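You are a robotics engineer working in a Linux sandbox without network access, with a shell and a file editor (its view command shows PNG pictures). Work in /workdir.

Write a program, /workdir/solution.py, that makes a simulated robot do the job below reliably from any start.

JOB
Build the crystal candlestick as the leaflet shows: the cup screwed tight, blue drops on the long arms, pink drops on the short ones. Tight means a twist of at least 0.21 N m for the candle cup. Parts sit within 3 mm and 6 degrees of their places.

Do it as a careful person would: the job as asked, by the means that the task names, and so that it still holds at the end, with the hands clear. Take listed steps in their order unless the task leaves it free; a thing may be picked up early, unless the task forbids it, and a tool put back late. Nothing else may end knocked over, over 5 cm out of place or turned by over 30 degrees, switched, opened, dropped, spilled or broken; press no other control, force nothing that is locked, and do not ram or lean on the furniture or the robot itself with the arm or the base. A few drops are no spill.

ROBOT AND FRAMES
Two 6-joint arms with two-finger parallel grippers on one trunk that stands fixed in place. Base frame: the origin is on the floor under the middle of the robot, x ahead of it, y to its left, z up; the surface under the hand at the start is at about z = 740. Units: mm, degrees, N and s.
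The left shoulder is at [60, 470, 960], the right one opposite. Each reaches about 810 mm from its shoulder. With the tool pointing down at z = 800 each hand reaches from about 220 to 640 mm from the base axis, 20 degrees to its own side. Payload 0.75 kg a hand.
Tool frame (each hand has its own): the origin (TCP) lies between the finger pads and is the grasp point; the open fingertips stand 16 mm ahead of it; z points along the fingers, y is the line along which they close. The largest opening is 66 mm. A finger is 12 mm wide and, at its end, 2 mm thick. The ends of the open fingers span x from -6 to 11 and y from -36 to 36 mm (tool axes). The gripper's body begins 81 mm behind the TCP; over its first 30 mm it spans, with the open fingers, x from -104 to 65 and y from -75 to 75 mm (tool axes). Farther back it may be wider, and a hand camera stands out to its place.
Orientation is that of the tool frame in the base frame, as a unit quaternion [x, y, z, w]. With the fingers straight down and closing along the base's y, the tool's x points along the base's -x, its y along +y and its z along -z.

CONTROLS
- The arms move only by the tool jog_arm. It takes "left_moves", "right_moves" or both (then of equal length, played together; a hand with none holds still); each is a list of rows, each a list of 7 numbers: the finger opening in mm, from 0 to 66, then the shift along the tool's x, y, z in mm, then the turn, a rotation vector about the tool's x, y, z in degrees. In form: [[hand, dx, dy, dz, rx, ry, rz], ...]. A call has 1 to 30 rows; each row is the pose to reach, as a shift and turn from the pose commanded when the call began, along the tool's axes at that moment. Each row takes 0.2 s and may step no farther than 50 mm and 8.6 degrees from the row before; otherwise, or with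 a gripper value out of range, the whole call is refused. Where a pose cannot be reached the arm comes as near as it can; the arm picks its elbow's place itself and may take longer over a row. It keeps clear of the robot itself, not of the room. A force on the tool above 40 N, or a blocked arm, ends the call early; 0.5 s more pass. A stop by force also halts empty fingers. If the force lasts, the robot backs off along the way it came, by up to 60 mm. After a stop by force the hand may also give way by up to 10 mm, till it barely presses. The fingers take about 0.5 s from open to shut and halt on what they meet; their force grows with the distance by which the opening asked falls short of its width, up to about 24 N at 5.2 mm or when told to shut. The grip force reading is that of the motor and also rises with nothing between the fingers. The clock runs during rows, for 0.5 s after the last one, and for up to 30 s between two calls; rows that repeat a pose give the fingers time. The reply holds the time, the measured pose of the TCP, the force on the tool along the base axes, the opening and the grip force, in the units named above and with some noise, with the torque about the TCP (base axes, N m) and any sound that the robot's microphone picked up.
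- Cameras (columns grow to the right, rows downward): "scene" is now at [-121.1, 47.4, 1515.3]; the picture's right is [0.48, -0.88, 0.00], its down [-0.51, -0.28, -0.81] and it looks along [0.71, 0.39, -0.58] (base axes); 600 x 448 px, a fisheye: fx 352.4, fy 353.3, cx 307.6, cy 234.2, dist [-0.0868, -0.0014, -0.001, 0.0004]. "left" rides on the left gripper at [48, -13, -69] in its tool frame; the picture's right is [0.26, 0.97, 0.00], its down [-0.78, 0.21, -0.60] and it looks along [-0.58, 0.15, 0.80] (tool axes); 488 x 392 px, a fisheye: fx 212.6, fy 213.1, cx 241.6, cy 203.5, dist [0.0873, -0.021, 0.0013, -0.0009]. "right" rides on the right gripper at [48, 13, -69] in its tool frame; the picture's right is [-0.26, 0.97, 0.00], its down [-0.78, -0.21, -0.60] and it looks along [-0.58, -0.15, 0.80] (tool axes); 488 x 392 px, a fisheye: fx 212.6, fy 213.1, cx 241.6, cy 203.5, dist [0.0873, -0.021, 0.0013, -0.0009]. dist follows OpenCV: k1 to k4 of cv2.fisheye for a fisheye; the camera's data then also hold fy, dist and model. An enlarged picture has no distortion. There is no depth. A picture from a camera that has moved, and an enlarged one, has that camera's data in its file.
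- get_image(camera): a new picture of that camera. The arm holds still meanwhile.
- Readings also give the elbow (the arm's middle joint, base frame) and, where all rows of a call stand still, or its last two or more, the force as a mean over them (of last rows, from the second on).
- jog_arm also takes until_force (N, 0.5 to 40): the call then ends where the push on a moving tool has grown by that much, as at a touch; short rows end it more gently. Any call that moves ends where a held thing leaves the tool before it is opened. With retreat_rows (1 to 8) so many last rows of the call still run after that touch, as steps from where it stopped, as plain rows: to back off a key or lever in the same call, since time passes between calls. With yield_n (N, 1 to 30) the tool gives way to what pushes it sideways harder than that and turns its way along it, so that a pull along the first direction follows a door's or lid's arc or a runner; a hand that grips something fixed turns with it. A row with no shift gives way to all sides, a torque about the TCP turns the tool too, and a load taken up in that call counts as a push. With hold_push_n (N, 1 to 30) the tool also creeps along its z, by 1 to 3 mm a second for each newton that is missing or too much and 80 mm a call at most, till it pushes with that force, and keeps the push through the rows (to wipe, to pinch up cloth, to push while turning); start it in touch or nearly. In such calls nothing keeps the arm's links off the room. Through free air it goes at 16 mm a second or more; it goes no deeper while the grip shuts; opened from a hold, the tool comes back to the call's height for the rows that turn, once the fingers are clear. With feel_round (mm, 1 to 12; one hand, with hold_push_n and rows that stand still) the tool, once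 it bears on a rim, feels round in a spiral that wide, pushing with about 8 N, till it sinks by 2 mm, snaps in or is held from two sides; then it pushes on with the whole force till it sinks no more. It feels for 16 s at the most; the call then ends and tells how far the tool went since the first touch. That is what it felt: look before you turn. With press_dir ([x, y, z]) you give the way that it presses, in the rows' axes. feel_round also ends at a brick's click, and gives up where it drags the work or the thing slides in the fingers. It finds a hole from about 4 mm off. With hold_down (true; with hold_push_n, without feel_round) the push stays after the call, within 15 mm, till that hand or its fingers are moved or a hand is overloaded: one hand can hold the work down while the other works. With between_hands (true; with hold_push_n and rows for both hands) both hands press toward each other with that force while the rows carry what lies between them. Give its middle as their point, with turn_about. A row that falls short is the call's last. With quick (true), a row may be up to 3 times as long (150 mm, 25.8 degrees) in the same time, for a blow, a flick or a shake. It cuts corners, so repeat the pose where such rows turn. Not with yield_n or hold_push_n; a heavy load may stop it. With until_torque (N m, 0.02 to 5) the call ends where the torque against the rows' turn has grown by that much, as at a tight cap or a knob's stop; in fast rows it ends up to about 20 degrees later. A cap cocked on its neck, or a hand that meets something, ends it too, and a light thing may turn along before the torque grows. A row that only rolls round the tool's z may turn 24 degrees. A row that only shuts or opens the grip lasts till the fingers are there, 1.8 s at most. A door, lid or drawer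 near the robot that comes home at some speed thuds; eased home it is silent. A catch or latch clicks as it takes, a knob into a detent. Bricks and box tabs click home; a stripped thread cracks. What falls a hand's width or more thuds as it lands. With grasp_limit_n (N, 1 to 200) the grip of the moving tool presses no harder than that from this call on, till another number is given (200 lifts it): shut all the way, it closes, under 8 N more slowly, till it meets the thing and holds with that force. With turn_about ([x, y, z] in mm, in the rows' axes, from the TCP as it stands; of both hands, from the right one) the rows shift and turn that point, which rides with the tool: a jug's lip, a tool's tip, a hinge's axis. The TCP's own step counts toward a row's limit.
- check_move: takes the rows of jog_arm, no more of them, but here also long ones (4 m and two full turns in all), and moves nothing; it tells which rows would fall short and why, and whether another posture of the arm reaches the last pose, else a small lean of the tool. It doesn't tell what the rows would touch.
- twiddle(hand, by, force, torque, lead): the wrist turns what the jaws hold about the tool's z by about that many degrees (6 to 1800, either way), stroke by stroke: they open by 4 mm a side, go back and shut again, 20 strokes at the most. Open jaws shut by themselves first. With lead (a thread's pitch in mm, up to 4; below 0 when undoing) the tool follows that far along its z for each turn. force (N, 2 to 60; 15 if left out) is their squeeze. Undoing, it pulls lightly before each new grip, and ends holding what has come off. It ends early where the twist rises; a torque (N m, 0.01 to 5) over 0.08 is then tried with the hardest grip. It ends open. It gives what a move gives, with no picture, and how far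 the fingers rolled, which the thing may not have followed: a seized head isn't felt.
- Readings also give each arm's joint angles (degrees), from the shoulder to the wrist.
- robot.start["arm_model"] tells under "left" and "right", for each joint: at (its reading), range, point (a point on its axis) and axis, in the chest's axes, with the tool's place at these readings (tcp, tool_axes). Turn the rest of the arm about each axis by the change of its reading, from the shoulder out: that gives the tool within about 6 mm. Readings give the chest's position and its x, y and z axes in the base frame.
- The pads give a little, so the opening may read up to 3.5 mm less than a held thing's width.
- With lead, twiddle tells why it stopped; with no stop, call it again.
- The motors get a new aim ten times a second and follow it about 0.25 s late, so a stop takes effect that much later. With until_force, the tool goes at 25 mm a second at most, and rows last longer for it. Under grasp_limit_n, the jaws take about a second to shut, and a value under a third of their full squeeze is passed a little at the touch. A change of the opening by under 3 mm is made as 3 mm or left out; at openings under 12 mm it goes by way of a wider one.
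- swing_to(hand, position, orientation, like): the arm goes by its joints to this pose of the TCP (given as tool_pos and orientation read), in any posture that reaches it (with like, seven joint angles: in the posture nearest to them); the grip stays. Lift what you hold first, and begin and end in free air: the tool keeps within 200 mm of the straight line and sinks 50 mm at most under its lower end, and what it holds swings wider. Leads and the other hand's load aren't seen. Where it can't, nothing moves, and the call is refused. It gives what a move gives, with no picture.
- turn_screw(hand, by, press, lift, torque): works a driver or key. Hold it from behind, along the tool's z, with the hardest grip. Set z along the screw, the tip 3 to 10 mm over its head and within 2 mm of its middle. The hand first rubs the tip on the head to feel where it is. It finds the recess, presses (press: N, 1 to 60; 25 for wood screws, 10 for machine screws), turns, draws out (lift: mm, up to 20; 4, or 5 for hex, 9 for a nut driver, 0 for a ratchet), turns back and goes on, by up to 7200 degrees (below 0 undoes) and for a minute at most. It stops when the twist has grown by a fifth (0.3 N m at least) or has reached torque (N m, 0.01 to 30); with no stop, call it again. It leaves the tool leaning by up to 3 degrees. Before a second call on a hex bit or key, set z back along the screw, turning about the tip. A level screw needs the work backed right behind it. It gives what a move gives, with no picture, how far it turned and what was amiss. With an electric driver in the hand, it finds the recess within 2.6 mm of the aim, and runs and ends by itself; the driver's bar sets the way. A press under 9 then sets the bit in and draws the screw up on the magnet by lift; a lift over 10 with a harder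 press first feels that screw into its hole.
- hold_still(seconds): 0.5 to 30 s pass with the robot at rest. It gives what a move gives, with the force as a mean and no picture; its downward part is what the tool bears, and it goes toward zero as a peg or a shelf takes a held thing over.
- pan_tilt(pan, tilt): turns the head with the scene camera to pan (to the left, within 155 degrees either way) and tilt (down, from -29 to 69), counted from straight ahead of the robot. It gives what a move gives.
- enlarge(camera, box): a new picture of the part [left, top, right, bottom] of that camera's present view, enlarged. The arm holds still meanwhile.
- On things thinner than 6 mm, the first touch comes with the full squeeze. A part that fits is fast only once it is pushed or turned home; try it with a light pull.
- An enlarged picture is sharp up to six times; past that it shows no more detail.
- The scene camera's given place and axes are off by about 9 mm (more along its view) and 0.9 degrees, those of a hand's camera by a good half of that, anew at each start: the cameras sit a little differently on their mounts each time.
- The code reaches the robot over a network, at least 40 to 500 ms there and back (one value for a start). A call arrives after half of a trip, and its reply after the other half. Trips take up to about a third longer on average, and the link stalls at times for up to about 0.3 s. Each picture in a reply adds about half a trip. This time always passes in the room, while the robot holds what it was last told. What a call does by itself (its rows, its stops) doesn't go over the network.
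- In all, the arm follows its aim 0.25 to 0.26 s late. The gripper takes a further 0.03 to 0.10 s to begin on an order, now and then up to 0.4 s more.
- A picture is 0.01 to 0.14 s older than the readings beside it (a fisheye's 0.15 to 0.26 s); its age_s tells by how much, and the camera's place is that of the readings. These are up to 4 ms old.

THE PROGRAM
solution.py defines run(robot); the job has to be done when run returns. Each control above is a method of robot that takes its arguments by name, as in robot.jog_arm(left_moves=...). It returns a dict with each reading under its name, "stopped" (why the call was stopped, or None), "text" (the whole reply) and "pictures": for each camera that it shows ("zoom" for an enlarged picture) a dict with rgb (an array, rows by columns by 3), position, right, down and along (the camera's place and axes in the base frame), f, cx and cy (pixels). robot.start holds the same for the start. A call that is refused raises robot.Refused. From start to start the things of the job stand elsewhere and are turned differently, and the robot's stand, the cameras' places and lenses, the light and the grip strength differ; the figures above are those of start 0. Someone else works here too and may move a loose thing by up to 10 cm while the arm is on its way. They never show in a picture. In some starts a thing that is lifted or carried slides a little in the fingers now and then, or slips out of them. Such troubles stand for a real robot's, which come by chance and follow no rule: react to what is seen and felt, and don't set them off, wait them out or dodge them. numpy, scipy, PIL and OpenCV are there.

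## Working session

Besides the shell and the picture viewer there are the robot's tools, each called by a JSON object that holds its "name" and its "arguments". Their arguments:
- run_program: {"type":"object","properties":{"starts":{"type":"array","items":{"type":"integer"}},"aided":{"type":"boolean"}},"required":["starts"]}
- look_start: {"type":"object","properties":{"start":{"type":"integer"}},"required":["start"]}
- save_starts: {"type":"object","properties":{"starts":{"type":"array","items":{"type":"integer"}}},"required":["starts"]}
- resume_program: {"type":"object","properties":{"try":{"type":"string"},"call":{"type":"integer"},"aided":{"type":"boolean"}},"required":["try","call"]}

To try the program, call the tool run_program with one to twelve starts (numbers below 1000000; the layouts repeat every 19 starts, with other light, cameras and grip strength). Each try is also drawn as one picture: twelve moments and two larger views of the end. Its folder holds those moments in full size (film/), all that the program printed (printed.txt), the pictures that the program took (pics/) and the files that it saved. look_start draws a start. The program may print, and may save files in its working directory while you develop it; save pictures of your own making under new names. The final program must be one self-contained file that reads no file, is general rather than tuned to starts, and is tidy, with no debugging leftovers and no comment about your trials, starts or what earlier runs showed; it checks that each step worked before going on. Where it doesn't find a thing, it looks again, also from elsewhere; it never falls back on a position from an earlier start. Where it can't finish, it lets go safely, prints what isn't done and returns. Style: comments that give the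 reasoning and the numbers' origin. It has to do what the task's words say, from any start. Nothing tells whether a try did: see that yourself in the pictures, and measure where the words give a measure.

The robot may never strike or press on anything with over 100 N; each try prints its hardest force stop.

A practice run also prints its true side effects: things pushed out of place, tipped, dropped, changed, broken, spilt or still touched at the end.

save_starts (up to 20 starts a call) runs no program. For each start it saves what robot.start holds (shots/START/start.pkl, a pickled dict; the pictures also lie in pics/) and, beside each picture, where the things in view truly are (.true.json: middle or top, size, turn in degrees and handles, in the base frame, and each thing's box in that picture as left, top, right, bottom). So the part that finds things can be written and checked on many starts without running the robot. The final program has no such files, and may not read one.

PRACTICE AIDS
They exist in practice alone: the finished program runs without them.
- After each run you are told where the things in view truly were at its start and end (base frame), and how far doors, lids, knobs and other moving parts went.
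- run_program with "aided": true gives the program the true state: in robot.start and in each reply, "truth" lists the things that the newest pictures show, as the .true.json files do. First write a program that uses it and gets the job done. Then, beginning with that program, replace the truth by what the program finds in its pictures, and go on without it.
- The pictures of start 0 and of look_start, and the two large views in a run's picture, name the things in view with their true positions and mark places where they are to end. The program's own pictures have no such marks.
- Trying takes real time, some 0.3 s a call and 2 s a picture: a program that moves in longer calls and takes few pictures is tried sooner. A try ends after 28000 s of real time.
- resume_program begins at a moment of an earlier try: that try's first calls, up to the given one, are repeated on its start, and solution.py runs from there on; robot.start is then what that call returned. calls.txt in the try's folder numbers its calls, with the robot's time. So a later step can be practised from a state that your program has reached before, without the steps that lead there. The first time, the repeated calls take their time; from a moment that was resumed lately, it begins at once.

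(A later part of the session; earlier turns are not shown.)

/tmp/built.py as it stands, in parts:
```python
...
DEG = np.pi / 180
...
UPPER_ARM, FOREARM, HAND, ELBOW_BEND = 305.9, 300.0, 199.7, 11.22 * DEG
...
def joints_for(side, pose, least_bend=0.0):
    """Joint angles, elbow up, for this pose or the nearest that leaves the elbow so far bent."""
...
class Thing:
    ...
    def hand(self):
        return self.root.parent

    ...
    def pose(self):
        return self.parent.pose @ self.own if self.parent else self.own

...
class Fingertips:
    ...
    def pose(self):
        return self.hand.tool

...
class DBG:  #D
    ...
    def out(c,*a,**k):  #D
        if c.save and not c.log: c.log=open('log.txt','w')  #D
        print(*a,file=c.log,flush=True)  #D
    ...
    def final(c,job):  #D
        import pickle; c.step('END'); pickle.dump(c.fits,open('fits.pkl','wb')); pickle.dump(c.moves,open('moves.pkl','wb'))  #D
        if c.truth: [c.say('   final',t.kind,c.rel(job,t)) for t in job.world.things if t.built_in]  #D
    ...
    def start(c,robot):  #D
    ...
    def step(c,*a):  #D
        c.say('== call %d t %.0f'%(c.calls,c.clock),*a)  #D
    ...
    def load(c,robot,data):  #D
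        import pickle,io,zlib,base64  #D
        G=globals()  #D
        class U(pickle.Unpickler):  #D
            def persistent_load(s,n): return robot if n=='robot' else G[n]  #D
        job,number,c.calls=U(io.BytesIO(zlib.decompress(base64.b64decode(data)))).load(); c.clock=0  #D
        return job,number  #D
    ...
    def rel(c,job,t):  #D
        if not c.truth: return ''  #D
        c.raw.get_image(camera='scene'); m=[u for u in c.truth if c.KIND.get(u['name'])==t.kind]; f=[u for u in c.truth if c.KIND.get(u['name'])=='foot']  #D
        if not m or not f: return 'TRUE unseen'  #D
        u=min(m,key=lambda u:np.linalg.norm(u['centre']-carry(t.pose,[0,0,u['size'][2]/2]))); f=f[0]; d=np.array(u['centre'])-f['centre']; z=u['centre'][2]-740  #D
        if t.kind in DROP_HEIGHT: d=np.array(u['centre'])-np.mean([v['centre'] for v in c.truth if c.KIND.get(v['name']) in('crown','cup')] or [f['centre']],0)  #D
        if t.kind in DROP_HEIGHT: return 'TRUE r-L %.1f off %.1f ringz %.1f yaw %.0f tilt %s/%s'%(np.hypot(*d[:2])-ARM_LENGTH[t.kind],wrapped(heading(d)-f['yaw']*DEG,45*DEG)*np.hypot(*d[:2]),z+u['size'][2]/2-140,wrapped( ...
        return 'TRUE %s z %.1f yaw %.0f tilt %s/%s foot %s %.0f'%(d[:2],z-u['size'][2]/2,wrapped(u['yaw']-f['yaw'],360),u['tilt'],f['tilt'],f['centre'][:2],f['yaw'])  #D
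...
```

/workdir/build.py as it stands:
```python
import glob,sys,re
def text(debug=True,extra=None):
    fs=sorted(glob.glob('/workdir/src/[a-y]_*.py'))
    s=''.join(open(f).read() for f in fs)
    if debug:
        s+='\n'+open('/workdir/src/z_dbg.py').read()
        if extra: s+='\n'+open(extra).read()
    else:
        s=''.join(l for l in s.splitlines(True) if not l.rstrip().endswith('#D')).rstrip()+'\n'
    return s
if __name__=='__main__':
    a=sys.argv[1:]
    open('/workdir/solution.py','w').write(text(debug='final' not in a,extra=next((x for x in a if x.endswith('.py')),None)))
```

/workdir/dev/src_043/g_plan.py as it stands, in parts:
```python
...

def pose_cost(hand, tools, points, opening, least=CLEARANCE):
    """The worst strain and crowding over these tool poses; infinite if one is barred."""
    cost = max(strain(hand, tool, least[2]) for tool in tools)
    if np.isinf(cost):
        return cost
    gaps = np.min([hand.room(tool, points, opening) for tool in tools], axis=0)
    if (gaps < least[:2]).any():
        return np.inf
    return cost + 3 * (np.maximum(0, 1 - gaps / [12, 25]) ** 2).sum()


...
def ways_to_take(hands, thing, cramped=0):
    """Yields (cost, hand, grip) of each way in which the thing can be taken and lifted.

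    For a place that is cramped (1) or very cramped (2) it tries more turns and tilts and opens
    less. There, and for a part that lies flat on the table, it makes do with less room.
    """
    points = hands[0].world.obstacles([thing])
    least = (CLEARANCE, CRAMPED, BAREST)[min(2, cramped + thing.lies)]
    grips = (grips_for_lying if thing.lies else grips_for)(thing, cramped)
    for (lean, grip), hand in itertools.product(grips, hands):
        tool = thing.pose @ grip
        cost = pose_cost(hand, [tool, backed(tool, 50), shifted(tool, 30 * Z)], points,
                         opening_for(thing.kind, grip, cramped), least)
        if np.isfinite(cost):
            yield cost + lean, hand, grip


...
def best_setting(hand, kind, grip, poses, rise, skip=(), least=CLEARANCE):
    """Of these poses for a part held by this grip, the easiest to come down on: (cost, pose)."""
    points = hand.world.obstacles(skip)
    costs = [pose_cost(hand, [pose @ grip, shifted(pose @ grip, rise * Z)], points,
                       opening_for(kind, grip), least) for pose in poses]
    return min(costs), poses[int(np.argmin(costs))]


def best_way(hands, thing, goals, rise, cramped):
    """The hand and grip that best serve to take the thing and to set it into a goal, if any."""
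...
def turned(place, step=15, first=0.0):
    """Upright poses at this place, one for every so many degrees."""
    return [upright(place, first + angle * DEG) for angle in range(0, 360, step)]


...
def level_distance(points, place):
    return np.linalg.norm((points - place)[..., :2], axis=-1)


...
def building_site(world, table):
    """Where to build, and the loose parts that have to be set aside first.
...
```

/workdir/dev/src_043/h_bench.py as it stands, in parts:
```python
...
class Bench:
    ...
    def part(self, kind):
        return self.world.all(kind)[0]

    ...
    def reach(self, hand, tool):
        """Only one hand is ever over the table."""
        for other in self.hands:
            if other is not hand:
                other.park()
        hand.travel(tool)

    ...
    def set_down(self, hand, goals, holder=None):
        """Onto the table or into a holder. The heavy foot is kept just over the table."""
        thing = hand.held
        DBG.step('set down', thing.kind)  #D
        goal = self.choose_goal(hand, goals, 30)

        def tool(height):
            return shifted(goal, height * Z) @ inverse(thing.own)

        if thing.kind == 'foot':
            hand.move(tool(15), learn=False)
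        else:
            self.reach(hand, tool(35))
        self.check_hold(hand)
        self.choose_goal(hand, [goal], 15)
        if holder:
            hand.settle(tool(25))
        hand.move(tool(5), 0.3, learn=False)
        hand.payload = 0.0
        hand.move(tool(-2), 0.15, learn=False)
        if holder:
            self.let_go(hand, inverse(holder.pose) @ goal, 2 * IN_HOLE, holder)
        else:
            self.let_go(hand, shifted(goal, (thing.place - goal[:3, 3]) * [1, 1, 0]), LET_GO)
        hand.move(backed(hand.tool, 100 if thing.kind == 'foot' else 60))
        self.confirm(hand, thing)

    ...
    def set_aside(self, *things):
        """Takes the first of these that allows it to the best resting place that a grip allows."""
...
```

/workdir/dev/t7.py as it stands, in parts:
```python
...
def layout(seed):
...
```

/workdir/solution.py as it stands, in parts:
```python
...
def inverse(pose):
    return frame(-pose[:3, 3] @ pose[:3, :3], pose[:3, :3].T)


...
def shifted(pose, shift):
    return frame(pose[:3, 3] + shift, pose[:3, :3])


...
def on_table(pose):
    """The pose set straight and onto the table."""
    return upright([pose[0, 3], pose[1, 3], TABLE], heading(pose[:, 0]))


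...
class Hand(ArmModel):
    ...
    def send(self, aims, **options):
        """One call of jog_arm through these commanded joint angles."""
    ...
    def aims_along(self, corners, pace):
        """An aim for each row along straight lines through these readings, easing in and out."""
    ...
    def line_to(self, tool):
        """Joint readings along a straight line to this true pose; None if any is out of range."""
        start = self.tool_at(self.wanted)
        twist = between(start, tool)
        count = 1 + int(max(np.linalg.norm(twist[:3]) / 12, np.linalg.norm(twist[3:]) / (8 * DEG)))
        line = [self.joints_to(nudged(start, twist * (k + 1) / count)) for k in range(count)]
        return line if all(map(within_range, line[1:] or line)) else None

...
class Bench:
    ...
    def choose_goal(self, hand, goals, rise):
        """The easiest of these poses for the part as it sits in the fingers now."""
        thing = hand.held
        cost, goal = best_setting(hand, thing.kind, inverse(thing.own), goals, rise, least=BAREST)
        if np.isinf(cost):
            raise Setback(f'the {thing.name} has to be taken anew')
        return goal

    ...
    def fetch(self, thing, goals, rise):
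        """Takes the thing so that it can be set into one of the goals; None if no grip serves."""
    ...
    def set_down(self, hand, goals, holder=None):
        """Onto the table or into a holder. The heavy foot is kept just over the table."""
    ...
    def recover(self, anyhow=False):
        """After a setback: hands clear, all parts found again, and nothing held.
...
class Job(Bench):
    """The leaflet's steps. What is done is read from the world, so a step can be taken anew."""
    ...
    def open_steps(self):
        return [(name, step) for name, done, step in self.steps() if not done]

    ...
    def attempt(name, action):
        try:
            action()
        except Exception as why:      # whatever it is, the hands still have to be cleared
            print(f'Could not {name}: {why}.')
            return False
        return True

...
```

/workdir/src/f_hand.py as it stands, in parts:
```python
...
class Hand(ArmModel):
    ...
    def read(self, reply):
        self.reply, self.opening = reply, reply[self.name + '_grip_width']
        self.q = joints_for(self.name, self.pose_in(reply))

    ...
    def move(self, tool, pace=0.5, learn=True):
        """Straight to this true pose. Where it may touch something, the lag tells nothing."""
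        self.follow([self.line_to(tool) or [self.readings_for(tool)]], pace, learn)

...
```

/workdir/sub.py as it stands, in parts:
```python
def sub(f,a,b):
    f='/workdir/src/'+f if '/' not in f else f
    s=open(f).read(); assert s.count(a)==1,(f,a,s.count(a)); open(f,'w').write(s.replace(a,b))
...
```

```bash
cd /workdir && cat mont.py; for s in 78 84 85; do ls runs/045_start$s/pics/*zoom.png | tail -22 | tr '\n' ' ' | sed 's#runs/045_start../pics/##g'; echo; done; sed -n 60,135p runs/045_start79/calls.txt | tr '\n' ';'; echo; ls runs/041_start60; grep -n -B12 -A8 "STOP: stopped in row.*40 N" runs/041_start60/log.txt | cut -c1-260 | head -70
```

```text
import sys,cv2,numpy as np
# usage: mont.py out cols size files...
out,cols,size=sys.argv[1],int(sys.argv[2]),int(sys.argv[3])
ims=[]
for f in sys.argv[4:]:
    im=cv2.imread(f)
    s=size/max(im.shape[:2]); im=cv2.resize(im,None,fx=s,fy=s,interpolation=cv2.INTER_AREA if s<1 else cv2.INTER_CUBIC)
    cv2.putText(im,f.split('/')[-1][:-4],(3,14),0,0.5,(0,255,255),1)
    ims.append(im)
h=max(i.shape[0] for i in ims);w=max(i.shape[1] for i in ims)
rows=(len(ims)+cols-1)//cols
M=np.zeros((rows*h,cols*w,3),np.uint8)
for k,i in enumerate(ims): M[k//cols*h:k//cols*h+i.shape[0],k%cols*w:k%cols*w+i.shape[1]]=i
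cv2.imwrite(out,M)
661_zoom.png 665_zoom.png 666_zoom.png 667_zoom.png 668_zoom.png 669_zoom.png 670_zoom.png 671_zoom.png 672_zoom.png 673_zoom.png 675_zoom.png 677_zoom.png 679_zoom.png 687_zoom.png 688_zoom.png 690_zoom.png 691_zoom.png 693_zoom.png 699_zoom.png 700_zoom.png 702_zoom.png 703_zoom.png 
662_zoom.png 665_zoom.png 666_zoom.png 667_zoom.png 668_zoom.png 669_zoom.png 670_zoom.png 671_zoom.png 672_zoom.png 673_zoom.png 675_zoom.png 677_zoom.png 679_zoom.png 684_zoom.png 685_zoom.png 688_zoom.png 689_zoom.png 691_zoom.png 697_zoom.png 698_zoom.png 700_zoom.png 701_zoom.png 
732_zoom.png 735_zoom.png 736_zoom.png 737_zoom.png 738_zoom.png 739_zoom.png 740_zoom.png 741_zoom.png 742_zoom.png 743_zoom.png 746_zoom.png 748_zoom.png 750_zoom.png 755_zoom.png 756_zoom.png 758_zoom.png 759_zoom.png 761_zoom.png 771_zoom.png 772_zoom.png 774_zoom.png 775_zoom.png 
60 97.2 s enlarge;61 99.1 s jog_arm;62 99.2 s enlarge;63 100.3 s jog_arm;64 101.3 s jog_arm;65 102.3 s jog_arm;66 103.7 s jog_arm;67 105.3 s jog_arm;68 106.5 s jog_arm;69 107.8 s jog_arm;70 109.0 s jog_arm;71 110.6 s jog_arm;72 112.5 s jog_arm;73 113.9 s jog_arm;74 115.5 s jog_arm;75 116.3 s jog_arm;76 117.7 s jog_arm;77 119.1 s jog_arm;78 120.5 s jog_arm;79 121.8 s jog_arm;80 122.7 s swing_to;81 128.5 s jog_arm;82 128.6 s enlarge;83 128.7 s enlarge;84 136.0 s jog_arm;85 136.1 s enlarge;86 138.7 s jog_arm;87 138.8 s enlarge;88 140.8 s jog_arm;89 140.8 s enlarge;90 142.3 s jog_arm;91 143.9 s jog_arm;92 148.0 s jog_arm;93 148.1 s enlarge;94 149.8 s jog_arm;95 151.4 s jog_arm;96 152.8 s jog_arm;97 155.6 s jog_arm;98 155.7 s enlarge;99 160.6 s jog_arm;100 167.3 s jog_arm;101 167.4 s enlarge;102 169.6 s jog_arm;103 169.7 s enlarge;104 171.7 s jog_arm;105 171.7 s enlarge;106 173.3 s jog_arm;107 175.1 s jog_arm;108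 181.4 s jog_arm;109 181.5 s enlarge;110 181.8 s enlarge;111 183.6 s jog_arm;112 183.6 s enlarge;113 183.8 s enlarge;114 185.7 s jog_arm;115 185.8 s enlarge;116 186.9 s jog_arm;117 187.9 s jog_arm;118 188.9 s jog_arm;119 191.1 s jog_arm;120 193.3 s jog_arm;121 195.0 s jog_arm;122 198.5 s jog_arm;123 200.1 s jog_arm;124 204.1 s jog_arm;125 205.7 s jog_arm;126 205.8 s enlarge;127 206.0 s enlarge;128 207.8 s jog_arm;129 207.9 s enlarge;130 208.1 s enlarge;131 210.1 s jog_arm;132 210.1 s enlarge;133 212.3 s jog_arm;134 213.9 s jog_arm;135 216.3 s jog_arm;
calls.txt
ck0.pkl
ck133.pkl
ck163.pkl
ck191.pkl
ck210.pkl
ck221.pkl
ck251.pkl
ck270.pkl
ck283.pkl
ck302.pkl
ck313.pkl
ck344.pkl
ck372.pkl
ck391.pkl
ck398.pkl
ck55.pkl
ck83.pkl
ck98.pkl
f001.jpg
f002.jpg
f003.jpg
f004.jpg
f005.jpg
f006.jpg
f007.jpg
f008.jpg
f009.jpg
f010.jpg
f011.jpg
f012.jpg
f013.jpg
f014.jpg
f015.jpg
f016.jpg
f017.jpg
f018.jpg
f019.jpg
f020.jpg
f021.jpg
f022.jpg
f023.jpg
f024.jpg
f025.jpg
f026.jpg
f027.jpg
f028.jpg
f029.jpg
f030.jpg
f031.jpg
f032.jpg
f033.jpg
f034.jpg
f035.jpg
f036.jpg
f037.jpg
f038.jpg
f039.jpg
f040.jpg
f041.jpg
f042.jpg
f043.jpg
f044.jpg
f045.jpg
f046.jpg
f047.jpg
f048.jpg
f049.jpg
f050.jpg
f051.jpg
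f052.jpg
f053.jpg
f054.jpg
f055.jpg
f056.jpg
f057.jpg
f058.jpg
f059.jpg
f060.jpg
f061.jpg
f062.jpg
f063.jpg
f064.jpg
f065.jpg
f066.jpg
f067.jpg
f068.jpg
f069.jpg
f070.jpg
f071.jpg
f072.jpg
f073.jpg
f074.jpg
f075.jpg
f076.jpg
f077.jpg
f078.jpg
f079.jpg
f080.jpg
f081.jpg
f082.jpg
f083.jpg
f084.jpg
f085.jpg
f086.jpg
f087.jpg
f088.jpg
f089.jpg
f090.jpg
f091.jpg
f092.jpg
f093.jpg
f094.jpg
f095.jpg
f096.jpg
f097.jpg
f098.jpg
f099.jpg
f100.jpg
f101.jpg
f102.jpg
f103.jpg
f104.jpg
f105.jpg
f106.jpg
f107.jpg
f108.jpg
f109.jpg
f110.jpg
f111.jpg
f112.jpg
f113.jpg
f114.jpg
f115.jpg
f116.jpg
f117.jpg
f118.jpg
f119.jpg
f120.jpg
f121.jpg
f122.jpg
f123.jpg
f124.jpg
f125.jpg
f126.jpg
f127.jpg
f128.jpg
f129.jpg
f130.jpg
f131.jpg
f132.jpg
f133.jpg
f134.jpg
f135.jpg
f136.jpg
f137.jpg
f138.jpg
f139.jpg
f140.jpg
f141.jpg
f142.jpg
f143.jpg
f144.jpg
f145.jpg
f146.jpg
f147.jpg
f148.jpg
f149.jpg
f150.jpg
f151.jpg
f152.jpg
f153.jpg
f154.jpg
f155.jpg
f156.jpg
f157.jpg
f158.jpg
f159.jpg
f160.jpg
f161.jpg
f162.jpg
f163.jpg
f164.jpg
f165.jpg
f166.jpg
f167.jpg
f168.jpg
f169.jpg
f170.jpg
f171.jpg
f172.jpg
f173.jpg
f174.jpg
f175.jpg
f176.jpg
f177.jpg
f178.jpg
f179.jpg
f180.jpg
f181.jpg
f182.jpg
f183.jpg
f184.jpg
f185.jpg
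f186.jpg
f187.jpg
f188.jpg
f189.jpg
f190.jpg
f191.jpg
f192.jpg
f193.jpg
film
film.png
fits.pkl
log.txt
moves.pkl
pics
printed.txt
solution.py
66-   fit#53 right foot n259 found 0.97 col 0.93 mah 2.7  [-0.3 -1.1 -0.2  0.1  0.1 -0.3]  err [-1.3  5.5 -0.5] yaw 1 tilt 0/0
67-zeros [ 0.1 -0.   0.   0.4  1.3 -1.2] camera [-3.3  6.2 -4.6 -0.3  0.6  0.7]
68-table from 230.0 to [650. 640. 645. 645. 650. 650. 685. 675. 795.]
69-== call 55 t 93 MARK stand the foot within reach None
70-site [315. 130. 740.] cost 4.4 left 425.0 right 651.9 []
71-== call 55 t 93 take foot left tilt 10.0
72-   fit#54 left foot n326 found 0.98 col 0.96 mah 1.2  [ 0.4  0.5  2.5 -0.2  0.1  0.1]  err [-0.2  4.8 -0.5] yaw 1 tilt 0/0
73-   fit#55 left foot n283 found 0.98 col 0.96 mah 0.5  [-0.1  0.1 -0.6  0.1 -0.1 -0. ]  err [-0.3  4.8 -0.5] yaw 0 tilt 0/0
74-   fit#56 left foot n275 found 0.99 col 0.94 mah 1.4  [ 0.2  0.2 -0.8  0.1 -0.1 -0. ]  err [-0.3  5.  -0.5] yaw 1 tilt 0/0
75-      settled 3 [ 0.4  0.5  1.2 -0.  -0.  -0.1]
76-   width 8.5
77-== call 67 t 120 set down foot
78:      call {} STOP: stopped in row 3 (left hand): the force on the tool passed its limit at 40 N (the readings are from after the stop); the commanded pose is now the measured one F [-10.4, 11.6, -4.3] T [-0.13, -0.02, -0.02] []
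79-== call 68 t 121 SETBACK stand the foot within reach the left arm was stopped: stopped in row 3 (left hand): the force on the tool passed its limit at 40 N (the readings are from after the stop); the commanded pose is now the measured one
80-== call 69 t 122 set down foot
81:      call {} STOP: stopped in row 4 (left hand): the force on the tool passed its limit at 40 N (the readings are from after the stop); the commanded pose is now the measured one F [-4.1, 3.7, -1.6] T [-0.22, -0.07, 0.01] []
82-== call 70 t 124 SETBACK clear the hands the left arm was stopped: stopped in row 4 (left hand): the force on the tool passed its limit at 40 N (the readings are from after the stop); the commanded pose is now the measured one
83-== call 71 t 125 set down foot
84-   fit#57 left foot n234 found 0.91 col 0.94 mah 1.1  [ 0.1  0.7 -1.1 -0.3 -0.3  0. ]  err [-0.3  4.9 -0.1] yaw -0 tilt 0/0
85-   fit#58 left foot n322 found 0.99 col 0.96 mah 0.7  [-0.1 -0.9  0.5 -0.1 -0.   0.2]  err [ 0.2  4.9 -0.5] yaw 0 tilt 0/0
86-   fit#59 scene foot n129 found 0.98 col 0.96 mah 0.4  [-0.1  0.7 -5.7  0.   0.  -0. ]  err [-1.3  5.  -0.5] yaw -0 tilt 0/0
87-   fit#60 scene round bead n25 found 0.96 col 1.00 mah 1.0  [-0.3  1.1 58.4 -0.  -0.1 -0.1]  err [ 0.6  6.2 -0. ] yaw 32 tilt 0/0
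88-   fit#61 scene crown n247 found 0.97 col 0.86 mah 0.0  [ 0.5 -0.1 -2.2 -0.   0.   0. ]  err [-2.8  6.1  0. ] yaw 0 tilt 0/0
89-   fit#62 scene cup n23 found 0.91 col 1.00 mah 0.0  [ 0.1  0.2  3.3  0.  -0.5 -0.4]  err [-0.1  6.3  0.5] yaw 22 tilt 0/0
```

```bash
cd /workdir && r=runs/045_start; python3 mont.py /tmp/m1.png 4 330 ${r}78/pics/{665,688,700}_zoom.png ${r}78/film/11*.png ${r}84/pics/{665,685,698}_zoom.png ${r}84/film/11*.png ${r}85/pics/{735,756,772}_zoom.png ${r}85/film/11*.png && python3 - <<'E'
import pickle,numpy as np,sys
sys.path.insert(0,'dev')
np.set_printoptions(suppress=True,linewidth=220,precision=1)
M=pickle.load(open('runs/041_start60/moves.pkl','rb'))
D=np.pi/180
for m in M:
    if 100<m['clock']<135: print(m['side'][0],round(m['clock'],1),m['n'],'q',m['q']/D,'aim-q',(m['aim']-m['q'])/D,'F',np.array(m['F']),'pl',m['payload'],'w',m['w'])
E
```

```text
r 100.3 23 q [ -6.9 -17.7 109.9  -0.5  86.   -5.5] aim-q [-0.2 -0.9 -0.1  0.2  0.2 -0.2] F [ 7.  -0.2  1.9] pl 0.0 w 65.8
l 106.1 25 q [49.2 47.4 38.8 -0.8 82.7  3.1] aim-q [-0.1  0.1 -1.7  0.1  0.3 -0.1] F [-9.4 10.6 -1.4] pl 0.0 w 28.9
l 109.3 9 q [48.9 53.4 41.4 -0.5 74.7  2.9] aim-q [-0.1 -0.4 -0.4 -0.2 -0.2 -0.1] F [-0.9  0.   2.4] pl 0.0 w 28.9
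l 111.8 6 q [48.9 56.7 39.9 -0.7 72.4  3. ] aim-q [-0.2 -0.7 -0.3  0.2 -0.7 -0.4] F [-9.4 11.6  1.5] pl 0.0 w 28.9
l 113.6 2 q [48.9 56.8 40.9 -0.7 72.   3. ] aim-q [-0.2 -2.4 -0.1  0.  -0.4 -0.1] F [ 13.  -14.4  -2.3] pl 0.0 w 28.9
l 114.8 2 q [48.9 56.8 40.9 -0.6 71.9  2.9] aim-q [-0.  -2.5 -0.5  0.  -0.1 -0.1] F [ 4.2 -4.2 -4.9] pl 0.0 w 28.9
l 116.1 2 q [48.9 56.5 40.9 -0.7 71.8  3. ] aim-q [-0.1 -2.4 -0.6  0.1 -0.  -0.2] F [ 6.1 -7.6 -4.6] pl 0.0 w 28.9
l 117.7 4 q [48.9 56.3 41.2 -0.8 71.6  2.9] aim-q [-0.  -1.2 -0.8  0.2  0.1 -0.1] F [ 11.6 -13.    1.7] pl 0.0 w 8.5
l 119.5 5 q [48.8 56.2 40.  -0.8 73.5  2.9] aim-q [-0.1 -3.3 -1.7 -0.1  0.3 -0.3] F [  3.   -4.4 -12.2] pl 0.5 w 8.5
l 120.8 18 q [48.9 54.7 44.2 -0.8 71.8  2.3] aim-q [  4.4 -38.9  63.    2.2 -28.4  -8.8] F [-10.4  11.6  -4.3] pl 0.5 w 8.5
l 122.4 4 q [48.9 55.  43.1 -0.8 71.8  2.4] aim-q [-0.1 -2.1  0.4  0.1 -0.2 -0.2] F [ -3.    3.2 -10.8] pl 0.5 w 8.5
l 123.8 5 q [48.8 54.7 44.3 -0.5 70.7  2.4] aim-q [-0.2 -4.6  0.6  0.1 -0.  -0.4] F [-4.1  3.7 -1.6] pl 0.5 w 8.5
l 125.4 4 q [48.8 54.8 44.  -0.6 70.5  2.5] aim-q [-0.1 -2.  -0.4  0.1 -0.  -0.2] F [  5.4  -6.7 -10. ] pl 0.5 w 8.5
l 127.1 5 q [48.9 54.7 43.1 -0.7 71.8  2.6] aim-q [-0.1 -3.9 -0.5  0.  -0.1 -0.1] F [ 12.9 -12.8 -15. ] pl 0.5 w 8.5
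l 129.5 5 q [48.9 54.8 43.5 -1.  71.1  2.6] aim-q [ 0.  -1.2 -0.3  0.2 -0.4  0.2] F [ 5.5 -6.1 -7.2] pl 0.5 w 8.5
l 131.3 5 q [48.8 54.8 44.3 -0.8 70.1  2.5] aim-q [ 0.  -0.5  0.   0.1 -0.4  0.2] F [ 5.  -4.2 -0.7] pl 0.0 w 8.5
l 132.8 4 q [48.8 54.6 43.7 -0.9 70.   2.6] aim-q [-0.1 -1.3  0.   0.2 -0.  -0.3] F [ 10.8 -12.4  -2.9] pl 0.0 w 28.5
```

View /tmp/m1.png

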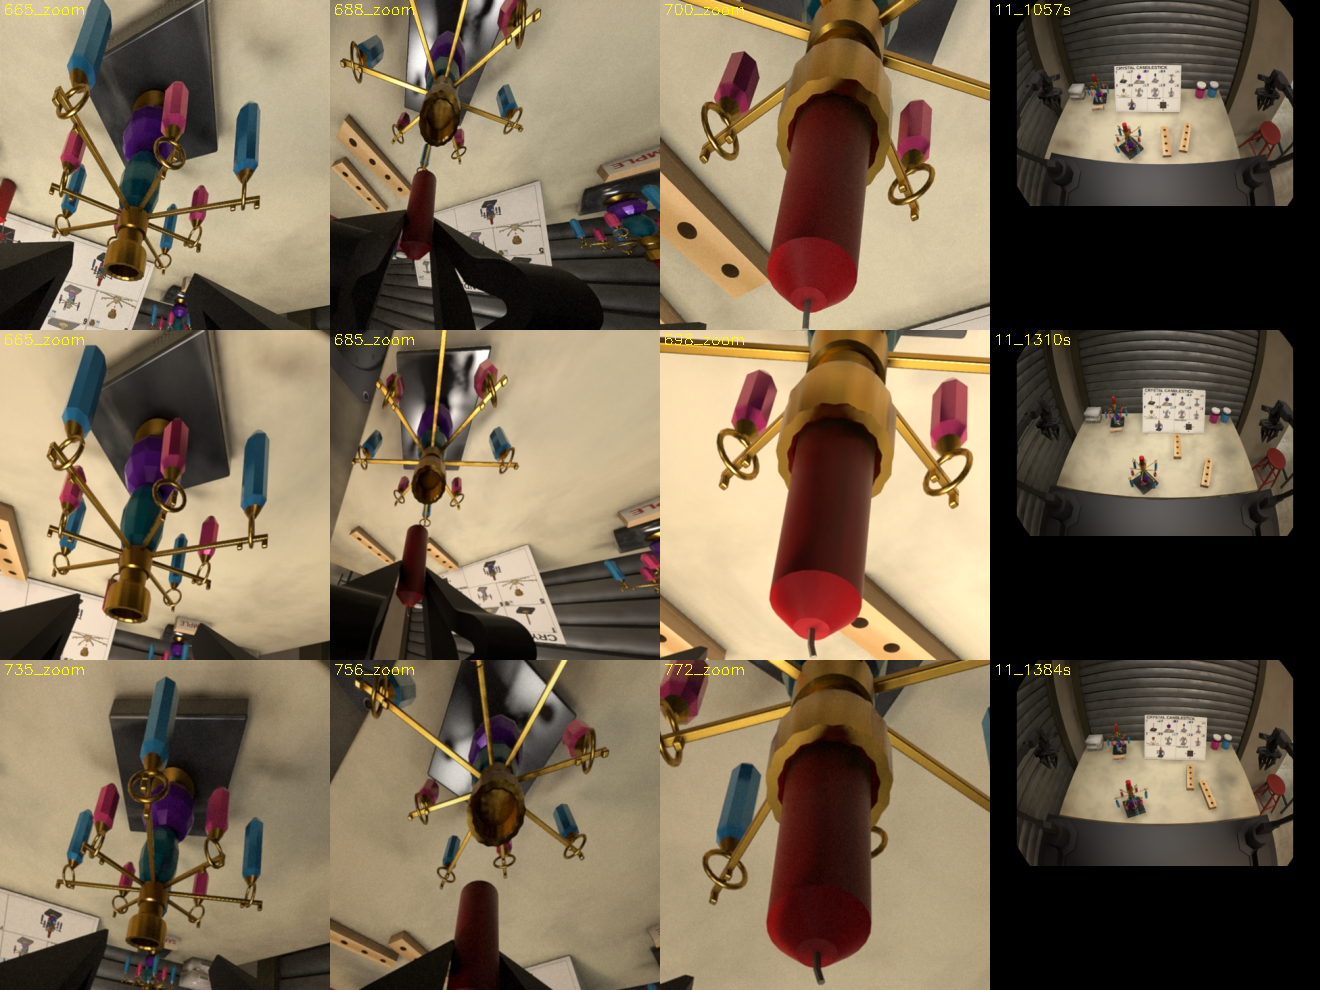

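```bash
cd /workdir && python3 - <<'E'
import pickle,numpy as np,glob
np.set_printoptions(suppress=True,linewidth=220,precision=1)
D=np.pi/180
rows=[];first=[]
for f in sorted(glob.glob('runs/03[2-5]_*/moves.pkl')+glob.glob('runs/04[01]_*/moves.pkl')):
    M=pickle.load(open(f,'rb'))
    got=False
    for i,m in enumerate(M):
        if m['o']: continue
        rows.append((m['q'][2]/D-11.2,m['payload'],np.linalg.norm(m['F']),(m['aim']-m['q'])[1]/D))
        if m['payload'] and not got:
            got=True; first.append((f.split('/')[1],m['side'][0],m['q'][1]/D,m['q'][2]/D-11.2,np.linalg.norm(m['F']),(m['aim']-m['q'])[1]/D,(m['q']-m['before'])[1]/D if np.ndim(m['before'])==1 else 0))
R=np.array(rows); print(len(R))
for pl in (0,.5):
    for a,b in((0,20),(20,30),(30,40),(40,50),(50,60),(60,80),(80,140)):
        r=R[(R[:,1]==pl)&(R[:,0]>=a)&(R[:,0]<b)]
        if len(r): print(pl,a,b,len(r),'F p50/p90/p99/max',np.percentile(r[:,2],[50,90,99,100]),'lag2 p1',np.percentile(r[:,3],[1,50]))
for x in sorted(first,key=lambda x:x[3]): print(x[0],x[1],np.array(x[2:]))
E
```

```text
12426
0 0 20 74 F p50/p90/p99/max [10.3 19.8 25.6 26.4] lag2 p1 [-2.5 -1. ]
0 20 30 292 F p50/p90/p99/max [14.5 21.9 25.5 25.8] lag2 p1 [-2.9 -1.1]
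0 30 40 1040 F p50/p90/p99/max [ 9.7 19.1 22.6 24.2] lag2 p1 [-3.1 -1.3]
0 40 50 1800 F p50/p90/p99/max [ 8.2 16.3 19.8 22.3] lag2 p1 [-2.8 -1. ]
0 50 60 1309 F p50/p90/p99/max [ 7.8 14.2 16.8 18. ] lag2 p1 [-2.6 -0.7]
0 60 80 3162 F p50/p90/p99/max [ 5.9 12.  14.8 16.9] lag2 p1 [-2.4 -1. ]
0 80 140 4634 F p50/p90/p99/max [ 5.4  9.5 13.4 19.9] lag2 p1 [-2.1 -0.8]
0.5 20 30 2 F p50/p90/p99/max [12.2 13.1 13.3 13.3] lag2 p1 [-3.3 -2.9]
0.5 30 40 11 F p50/p90/p99/max [11.7 16.2 22.8 23.6] lag2 p1 [-35.5  -3.1]
0.5 40 50 24 F p50/p90/p99/max [12.2 14.3 15.6 15.7] lag2 p1 [-3.8 -3.1]
0.5 50 60 7 F p50/p90/p99/max [13.2 15.3 15.8 15.9] lag2 p1 [-3.4 -3. ]
0.5 60 80 30 F p50/p90/p99/max [14.6 20.  20.2 20.2] lag2 p1 [-3.4 -2.9]
0.5 80 140 41 F p50/p90/p99/max [13.5 16.5 17.6 17.9] lag2 p1 [-3.  -2.3]
035_start60 l [56.1 28.3 11.1 -2.6 -0.1]
041_start60 l [56.2 28.8 13.3 -3.3 -0. ]
032_start45 l [54.5 33.1 10.5 -3.  -0.1]
035_start71 l [52.9 36.5 11.6 -3.2 -0. ]
035_start68 l [49.8 39.8 12.4 -3.1  0.1]
040_start62 l [50.7 39.8  9.8 -3.1  0. ]
032_start43 l [52.8 40.  12.3 -3.2 -0.2]
032_start49 l [49.5 40.3 13.1 -3.5 -0.1]
041_start62 l [52.5 40.5 11.5 -3.1 -0. ]
033_start44 l [49.5 40.9 15.7 -3.1  0.1]
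035_start62 l [52.6 41.  14.7 -3.9  0. ]
035_start63 l [49.1 41.1 11.4 -3.1  0.1]
041_start63 l [48.9 41.5 11.3 -3.1 -0. ]
032_start44 l [48.6 42.4 12.2 -3.1  0. ]
032_start48 l [50.5 44.5 13.6 -3.5 -0.1]
035_start67 l [50.3 44.5 10.9 -3.1 -0.2]
035_start69 l [48.6 45.3 11.3 -3.  -0.2]
032_start47 r [49.8 45.6 12.3 -3.4 -0.1]
035_start66 r [49.7 45.7 10.4 -3.1 -0.1]
041_start61 l [47.  45.7 11.4 -2.9 -0.2]
035_start61 l [46.8 45.8 12.4 -2.7 -0.2]
033_start48 l [50.1 45.9 12.7 -3.2 -0.1]
032_start50 l [48.3 45.9 10.5 -3.3 -0.1]
032_start51 l [46.8 46.3 10.7 -3.1 -0.1]
033_start42 l [47.1 46.5 12.8 -3.1 -0.1]
032_start42 l [46.9 46.5 13.6 -3.  -0.1]
035_start70 l [46.7 46.8 12.5 -3.1 -0.1]
032_start41 l [46.8 48.8 10.8 -3.1 -0.1]
040_start60 l [45.3 49.5 12.1 -3.2 -0.1]
035_start65 l [44.3 50.2 11.7 -3.3 -0.1]
032_start46 l [44.2 50.5 11.6 -3.  -0. ]
033_start46 l [44.5 50.9 13.2 -3.1 -0. ]
035_start64 l [47.  51.3 14.7 -3.5 -0.1]
032_start40 l [32.6 71.7 13.3 -3.2 -0.3]
034_start40 l [32.3 72.4 13.3 -2.9 -0.5]
```

```bash
cd /workdir && cat dev/t7.py; cat dev/lib.py
```

```text
# random layouts through the planner only
import sys; A=sys.argv[1:]
exec(open('/workdir/dev/lib.py').read())
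S=pickle.load(open('/workdir/shots/0/start.pkl','rb'))
class R:
    start=S
    class Refused(Exception): pass
RANGE={'blue holder':((350,575),(-235,-20),28),'pink holder':((375,530),(-335,-160),22),'foot':((330,585),(-65,200),180),'crown':((375,585),(115,415),180)}
LOG=[]
class Sim(Job):
    def take(s,hand,thing,grip,cramped=False):
        if cramped: LOG.append('cr%d '%cramped+thing.kind[:5])
        if thing.lies: LOG.append('ENDS' if by_ends(grip) else 'side %s %d'%(hand.name[0],np.sign(-grip[2,0])*round(np.arccos(-grip[2,2])/DEG)))
        if .1<abs(grip[2,1])<.7 or .7<abs(grip[2,1])<.99:
            LOG.append('SKEW'); own=inverse(grip); a=own[:3,2]; b=a*([0,1,0] if by_ends(grip) else [1,0,1]); b/=np.linalg.norm(b); c=np.cross(a,b); P=frame(GRIPS[thing.kind][1]*Z)
            grip=inverse(P@frame(axes=turn(c/np.linalg.norm(c)*np.arccos(a@b)))@inverse(P)@own)
        thing.put(inverse(grip),IN_FINGERS,hand); hand.held=thing; hand.q=hand.wanted=joints_for(hand.name,frame([400,0,900],tool_axes(0,0)))
    def set_down(s,hand,goals,holder=None):
        t=hand.held; g=s.choose_goal(hand,goals,30); t.put(inverse(holder.pose)@g if holder else g,STANDING,holder); hand.held=None; LOG.append(('hole ' if holder else 'laid ' if t.lies else 'down ')+t.kind[:5])
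    def aim_at_stem(s,*a): pass
    def lower(s,*a): return True
    def let_go(s,hand,pose,doubt,parent=None): t,hand.held=hand.held,None; t.put(pose,doubt,parent)
    def sight_candlestick(s,*a,**k): pass
    def confirm(s,*a): pass
    def screw_cup(s): s.tightened=.3
    def turn_candlestick(s,a): f=s.part('foot'); f.put(upright(f.place,f.yaw-a),STANDING); LOG.append('t%d'%round(a/DEG))
    def thread(s,*a): pass
    def release_drop(s,hand,seat): s.let_go(hand,seat,ON_HOOK,s.part('crown'))
    def centre_drop(s,*a): pass
    def check_drops(s): s.drops_checked=True
    def recover(s,a):
        for h in s.hands:
            if h.held: s.set_aside(h.held)
    def overview(s):
        for h in s.hands: h.parked=True
    def attempt(s,name,action):
        try: action()
        except Setback as e: LOG.append('SETBACK %s: %s'%(name,e)); return False
        return True
Hand.move=lambda *a,**k:None
DBG.say=DBG.step=DBG.mark=DBG.final=classmethod(lambda *a:None)
def layout(seed):
    J=Sim(R); W=J.world; g=np.random.default_rng(seed); done=[]
    if seed<19:
        TT=true_things(seed)
        for k,T in TT:
            if k=='holder': c=min((t for t in TT if t[0] in DROP_HEIGHT),key=lambda t:np.linalg.norm(t[1][:2,3]-T[:2,3]))[0]; W.all(c+' holder')[0].put(T,STANDING)
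            elif k not in DROP_HEIGHT: W.all(k)[0].put(T,STANDING)
    else:
      dx=g.uniform(-25,10)
      for k in ['blue holder','pink holder','foot','crown','round bead','long bead','cup','candle']:
        xs,ys,a=RANGE.get(k,((270,622),(-340,260),180)); t=J.part(k)
        while True:
            t.put(upright([g.uniform(*xs)+dx,g.uniform(*ys),TABLE],g.uniform(-a,a)*DEG),STANDING); P=carry(t.pose,SURFACES[k])[:,:2]
            if min(level_distance(t.place,s) for s in SHOULDER.values())<(696 if k not in RANGE else 666 if k=='foot' else 636) and all(np.linalg.norm(P[:,None]-Q[None],axis=2).min()>20 for Q in done): done.append(P); break
    back=max(max(t.place[0] for t in W.things)+45,640); x,y=GRID[...,0],GRID[...,1]; J.table=(x>back-440)&(x>220)&(x<back)&(y>-400)&(y<480)
    slope=(x>=back)&(x<back+170)&(abs(y)<440); W.clutter=(GRID+(10+1.6*(x-back))[...,None]*Z)[::3,::4][slope[::3,::4]]
    return J
def draw(W,n):
    im=np.full((560,900,3),255,np.uint8); P=lambda p:np.c_[450-p[:,1],760-p[:,0]].round().astype(np.int32)
    for s in SIDES: cv2.circle(im,tuple(int(v) for v in P(SHOULDER[s][None])[0]),570,(200,200,200),2)
    C={'gold':(0,170,220),'dark':(60,60,60),'purple':(200,0,150),'teal':(170,170,0),'blue':(255,80,0),'pink':(180,130,255),'red':(0,0,255),'wood':(150,190,210)}
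    for t in W.things:
        for pc,pose in t.solids(): cv2.fillConvexPoly(im,cv2.convexHull(P(carry(pose,pc.corners))),C[pc.colour])
    cv2.putText(im,str(n),(10,60),0,2,(0,0,0),4); cv2.rectangle(im,(0,0),(899,559),(0,0,0),2); return im
if __name__=='__main__':
  import io,contextlib
  for n in eval(A[0]):
    J=layout(n); LOG.clear(); t0=time.time()
    with contextlib.redirect_stdout(io.StringIO()): J.build()
    L=[l for i,l in enumerate(LOG) if l not in LOG[:i] or l[0]=='t']
    print(n,'FAIL' if J.open_steps() else 'ok',J.site[:2],'|'.join(L),'%.0fs'%(time.time()-t0),flush=True)
import sys,pickle,json,time
sys.path.insert(0,'/workdir')
import build
open('/tmp/built.py','w').write(build.text())
exec(compile(build.text(),'/tmp/built.py','exec'))
np.set_printoptions(suppress=True,linewidth=170,precision=2)
def show(ims,cols=4,size=330,f='/tmp/a.png'):
    ims=[cv2.resize(i,(size,int(size*i.shape[0]/i.shape[1])),interpolation=cv2.INTER_AREA) for i in ims]
    h=max(i.shape[0] for i in ims); ims=[np.pad(i,((0,h-i.shape[0]),(0,0),(0,0))) for i in ims]
    while len(ims)%cols: ims.append(ims[0]*0)
    cv2.imwrite(f,np.vstack([np.hstack(ims[i:i+cols]) for i in range(0,len(ims),cols)]))
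KIND={'candlestick foot':'foot','round stem bead':'round bead','long stem bead':'long bead','hook crown':'crown','candle':'candle','long prism drop':'blue','short prism drop':'pink','candle cup':'cup','drop holder':'holder'}
def true_things(n):
    d=json.load(open('/workdir/shots/%d/pics/000_scene.true.json'%n)); d=d if isinstance(d,list) else d['things']
    return [(KIND[t['name']],upright([t['centre'][0],t['centre'][1],t['foot_top_z'][0]],(t['yaw']+(90 if t['name']=='drop holder' else 0))*DEG)) for t in d if t['name'] in KIND]
import zlib,base64,glob
class Fake:
    class Refused(Exception): pass
def ck(run,call):
    d=glob.glob('/workdir/runs/%s*'%run)[0]
    job,number=DBG.load(Fake(),base64.b64encode(zlib.compress(open('%s/ck%s.pkl'%(d,call),'rb').read())))
    return job
def pk(run,name): return pickle.load(open(glob.glob('/workdir/runs/%s*'%run)[0]+'/%s.pkl'%name,'rb'))
```

```bash
cd /workdir && python3 - <<'E'
from sub import *
sub('g_plan.py','''def pose_cost(hand''','''def stretch(hand, tool):
    """A further cost of this pose under a heavy load. The force is reckoned from the joints'
    torques, and a straighter elbow magnifies their friction in it, up to the 40 N of a stop."""
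    bend = joints_for(hand.name, tool)[2] - ELBOW_BEND
    return (max(0, 65 - bend / DEG) / 12) ** 2


def pose_cost(hand''')
sub('g_plan.py','''            yield cost + lean, hand, grip''','''            yield cost + lean + (thing.kind == 'foot') * stretch(hand, tool), hand, grip''')
sub('h_bench.py','''        if thing.kind == 'foot':
            hand.move(tool(15), learn=False)
        else:
            self.reach(hand, tool(35))
''','''        if thing.kind != 'foot':
            self.reach(hand, tool(35))
        elif level_distance(thing.place, goal[:3, 3]) > 5:
            hand.move(tool(15), learn=False)
''')
E
cat > dev/t13.py <<'E'
# foot grips: elbow bend with and without the stretch cost
exec(open('/workdir/dev/t7.py').read().split("if __name__")[0])
new=stretch
for n in range(19):
    J=layout(n); J.site,way=building_site(J.world,J.table); out=[]
    for t in way: J.set_aside(t)
    foot=J.part('foot')
    for stretch in (lambda *a:0,new):
        for cr in range(3):
            w=best_way(J.hands,foot,turned(J.site),15,cr)
            if w: break
        h,g=w; c,goal=best_setting(h,'foot',g,turned(J.site),15,[foot])
        out.append('%s cr%d tilt %3.0f bend %3.0f -> %3.0f (cost %.1f)'%(h.name[0],cr,np.arccos(-g[2,2])/DEG,(joints_for(h.name,foot.pose@g)[2]-ELBOW_BEND)/DEG,(joints_for(h.name,goal@g)[2]-ELBOW_BEND)/DEG,c))
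    print(n,*out,sep=' | ',flush=True)
E
python3 dev/t13.py
```

```text
0 | r cr0 tilt  30 bend  48 ->  70 (cost 0.1) | r cr0 tilt  40 bend  60 ->  71 (cost 0.4)
1 | r cr0 tilt  10 bend  40 ->  54 (cost 0.0) | r cr0 tilt  30 bend  69 ->  77 (cost 0.3)
2 | l cr0 tilt   0 bend  74 ->  92 (cost 0.0) | l cr0 tilt   0 bend  74 ->  92 (cost 0.0)
3 | r cr0 tilt  20 bend  42 ->  34 (cost 0.2) | l cr0 tilt  30 bend  63 -> 108 (cost 0.5)
4 | l cr0 tilt   0 bend  46 ->  68 (cost 0.0) | l cr0 tilt  10 bend  61 ->  79 (cost 0.0)
5 | l cr0 tilt  30 bend  42 -> 106 (cost 0.5) | l cr0 tilt  40 bend  55 -> 106 (cost 0.7)
6 | l cr0 tilt   0 bend  43 ->  70 (cost 0.0) | l cr0 tilt  20 bend  71 ->  90 (cost 0.0)
7 | l cr0 tilt  20 bend  35 -> 111 (cost 0.5) | l cr0 tilt  40 bend  61 -> 106 (cost 0.7)
8 | l cr0 tilt   0 bend  53 ->  71 (cost 0.0) | l cr0 tilt  10 bend  66 ->  82 (cost 0.0)
9 | r cr0 tilt  30 bend  44 ->  49 (cost 0.1) | r cr0 tilt  40 bend  57 ->  57 (cost 0.3)
10 | l cr0 tilt  30 bend  44 ->  90 (cost 0.5) | l cr0 tilt  40 bend  56 ->  95 (cost 0.6)
11 | l cr0 tilt   0 bend  39 ->  73 (cost 0.0) | l cr0 tilt  20 bend  69 ->  93 (cost 0.0)
12 | l cr0 tilt  20 bend  45 -> 103 (cost 0.2) | l cr0 tilt  30 bend  60 -> 104 (cost 0.5)
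13 | l cr0 tilt  10 bend  46 ->  95 (cost 0.0) | l cr0 tilt  20 bend  61 -> 102 (cost 0.3)
14 | l cr0 tilt  20 bend  37 ->  93 (cost 0.0) | l cr0 tilt  30 bend  54 ->  97 (cost 0.5)
15 | r cr0 tilt  30 bend  42 ->  65 (cost 0.0) | r cr0 tilt  40 bend  54 ->  69 (cost 0.4)
16 | l cr0 tilt   0 bend  48 ->  71 (cost 0.0) | l cr0 tilt  10 bend  63 ->  82 (cost 0.0)
17 | l cr0 tilt  10 bend  50 ->  82 (cost 0.0) | l cr0 tilt  20 bend  64 ->  92 (cost 0.0)
18 | l cr0 tilt  20 bend  38 ->  85 (cost 0.0) | l cr0 tilt  40 bend  61 ->  90 (cost 0.6)
```

```bash
cd /workdir && cat > dev/x_foot.py <<'E'
# dev only: force readings while the foot is taken up, with and without the stretch cost
_stretch=stretch
def run(robot):
    global stretch
    J=Job(DBG.start(robot)); DBG.quiet=2
    while J.open_steps()[0][0].split()[0]=='find': J.attempt(*J.open_steps()[0]) or J.recover()
    foot=J.part('foot'); J.site,way=building_site(J.world,J.table)
    for t in way: J.attempt('aside',partial(J.set_aside,t)) or J.recover()
    def trial(name):
        h=J.fetch(foot,turned(J.site),15); home=on_table(foot.pose)
        goal=J.choose_goal(h,turned(J.site),30); end=shifted(goal,15*Z)@inverse(foot.own)
        bend=(h.q[2]-ELBOW_BEND)/DEG; F=[]
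        for aim in h.aims_along(h.line_to(end),0.5)[:6]:
            r=h.send([aim]); F.append(round(float(np.linalg.norm(r[h.name+'_contact_force']))))
            if r['stopped']: F.append('STOP'); break
        h.wanted=h.q
        DBG.step('FOOT',name,h.name,'bend',bend,F,DBG.rel(J,foot))
        J.set_down(h,[home])
    for name,stretch in (('old',lambda *a:0),('new',_stretch)):
        J.attempt(name,partial(trial,name)) or J.attempt('rec',J.recover)
    J.attempt(*J.open_steps()[0]); DBG.final(J)
E
python3 build.py dev/x_foot.py && python3 -m py_compile solution.py
```

```text
(no output)
```

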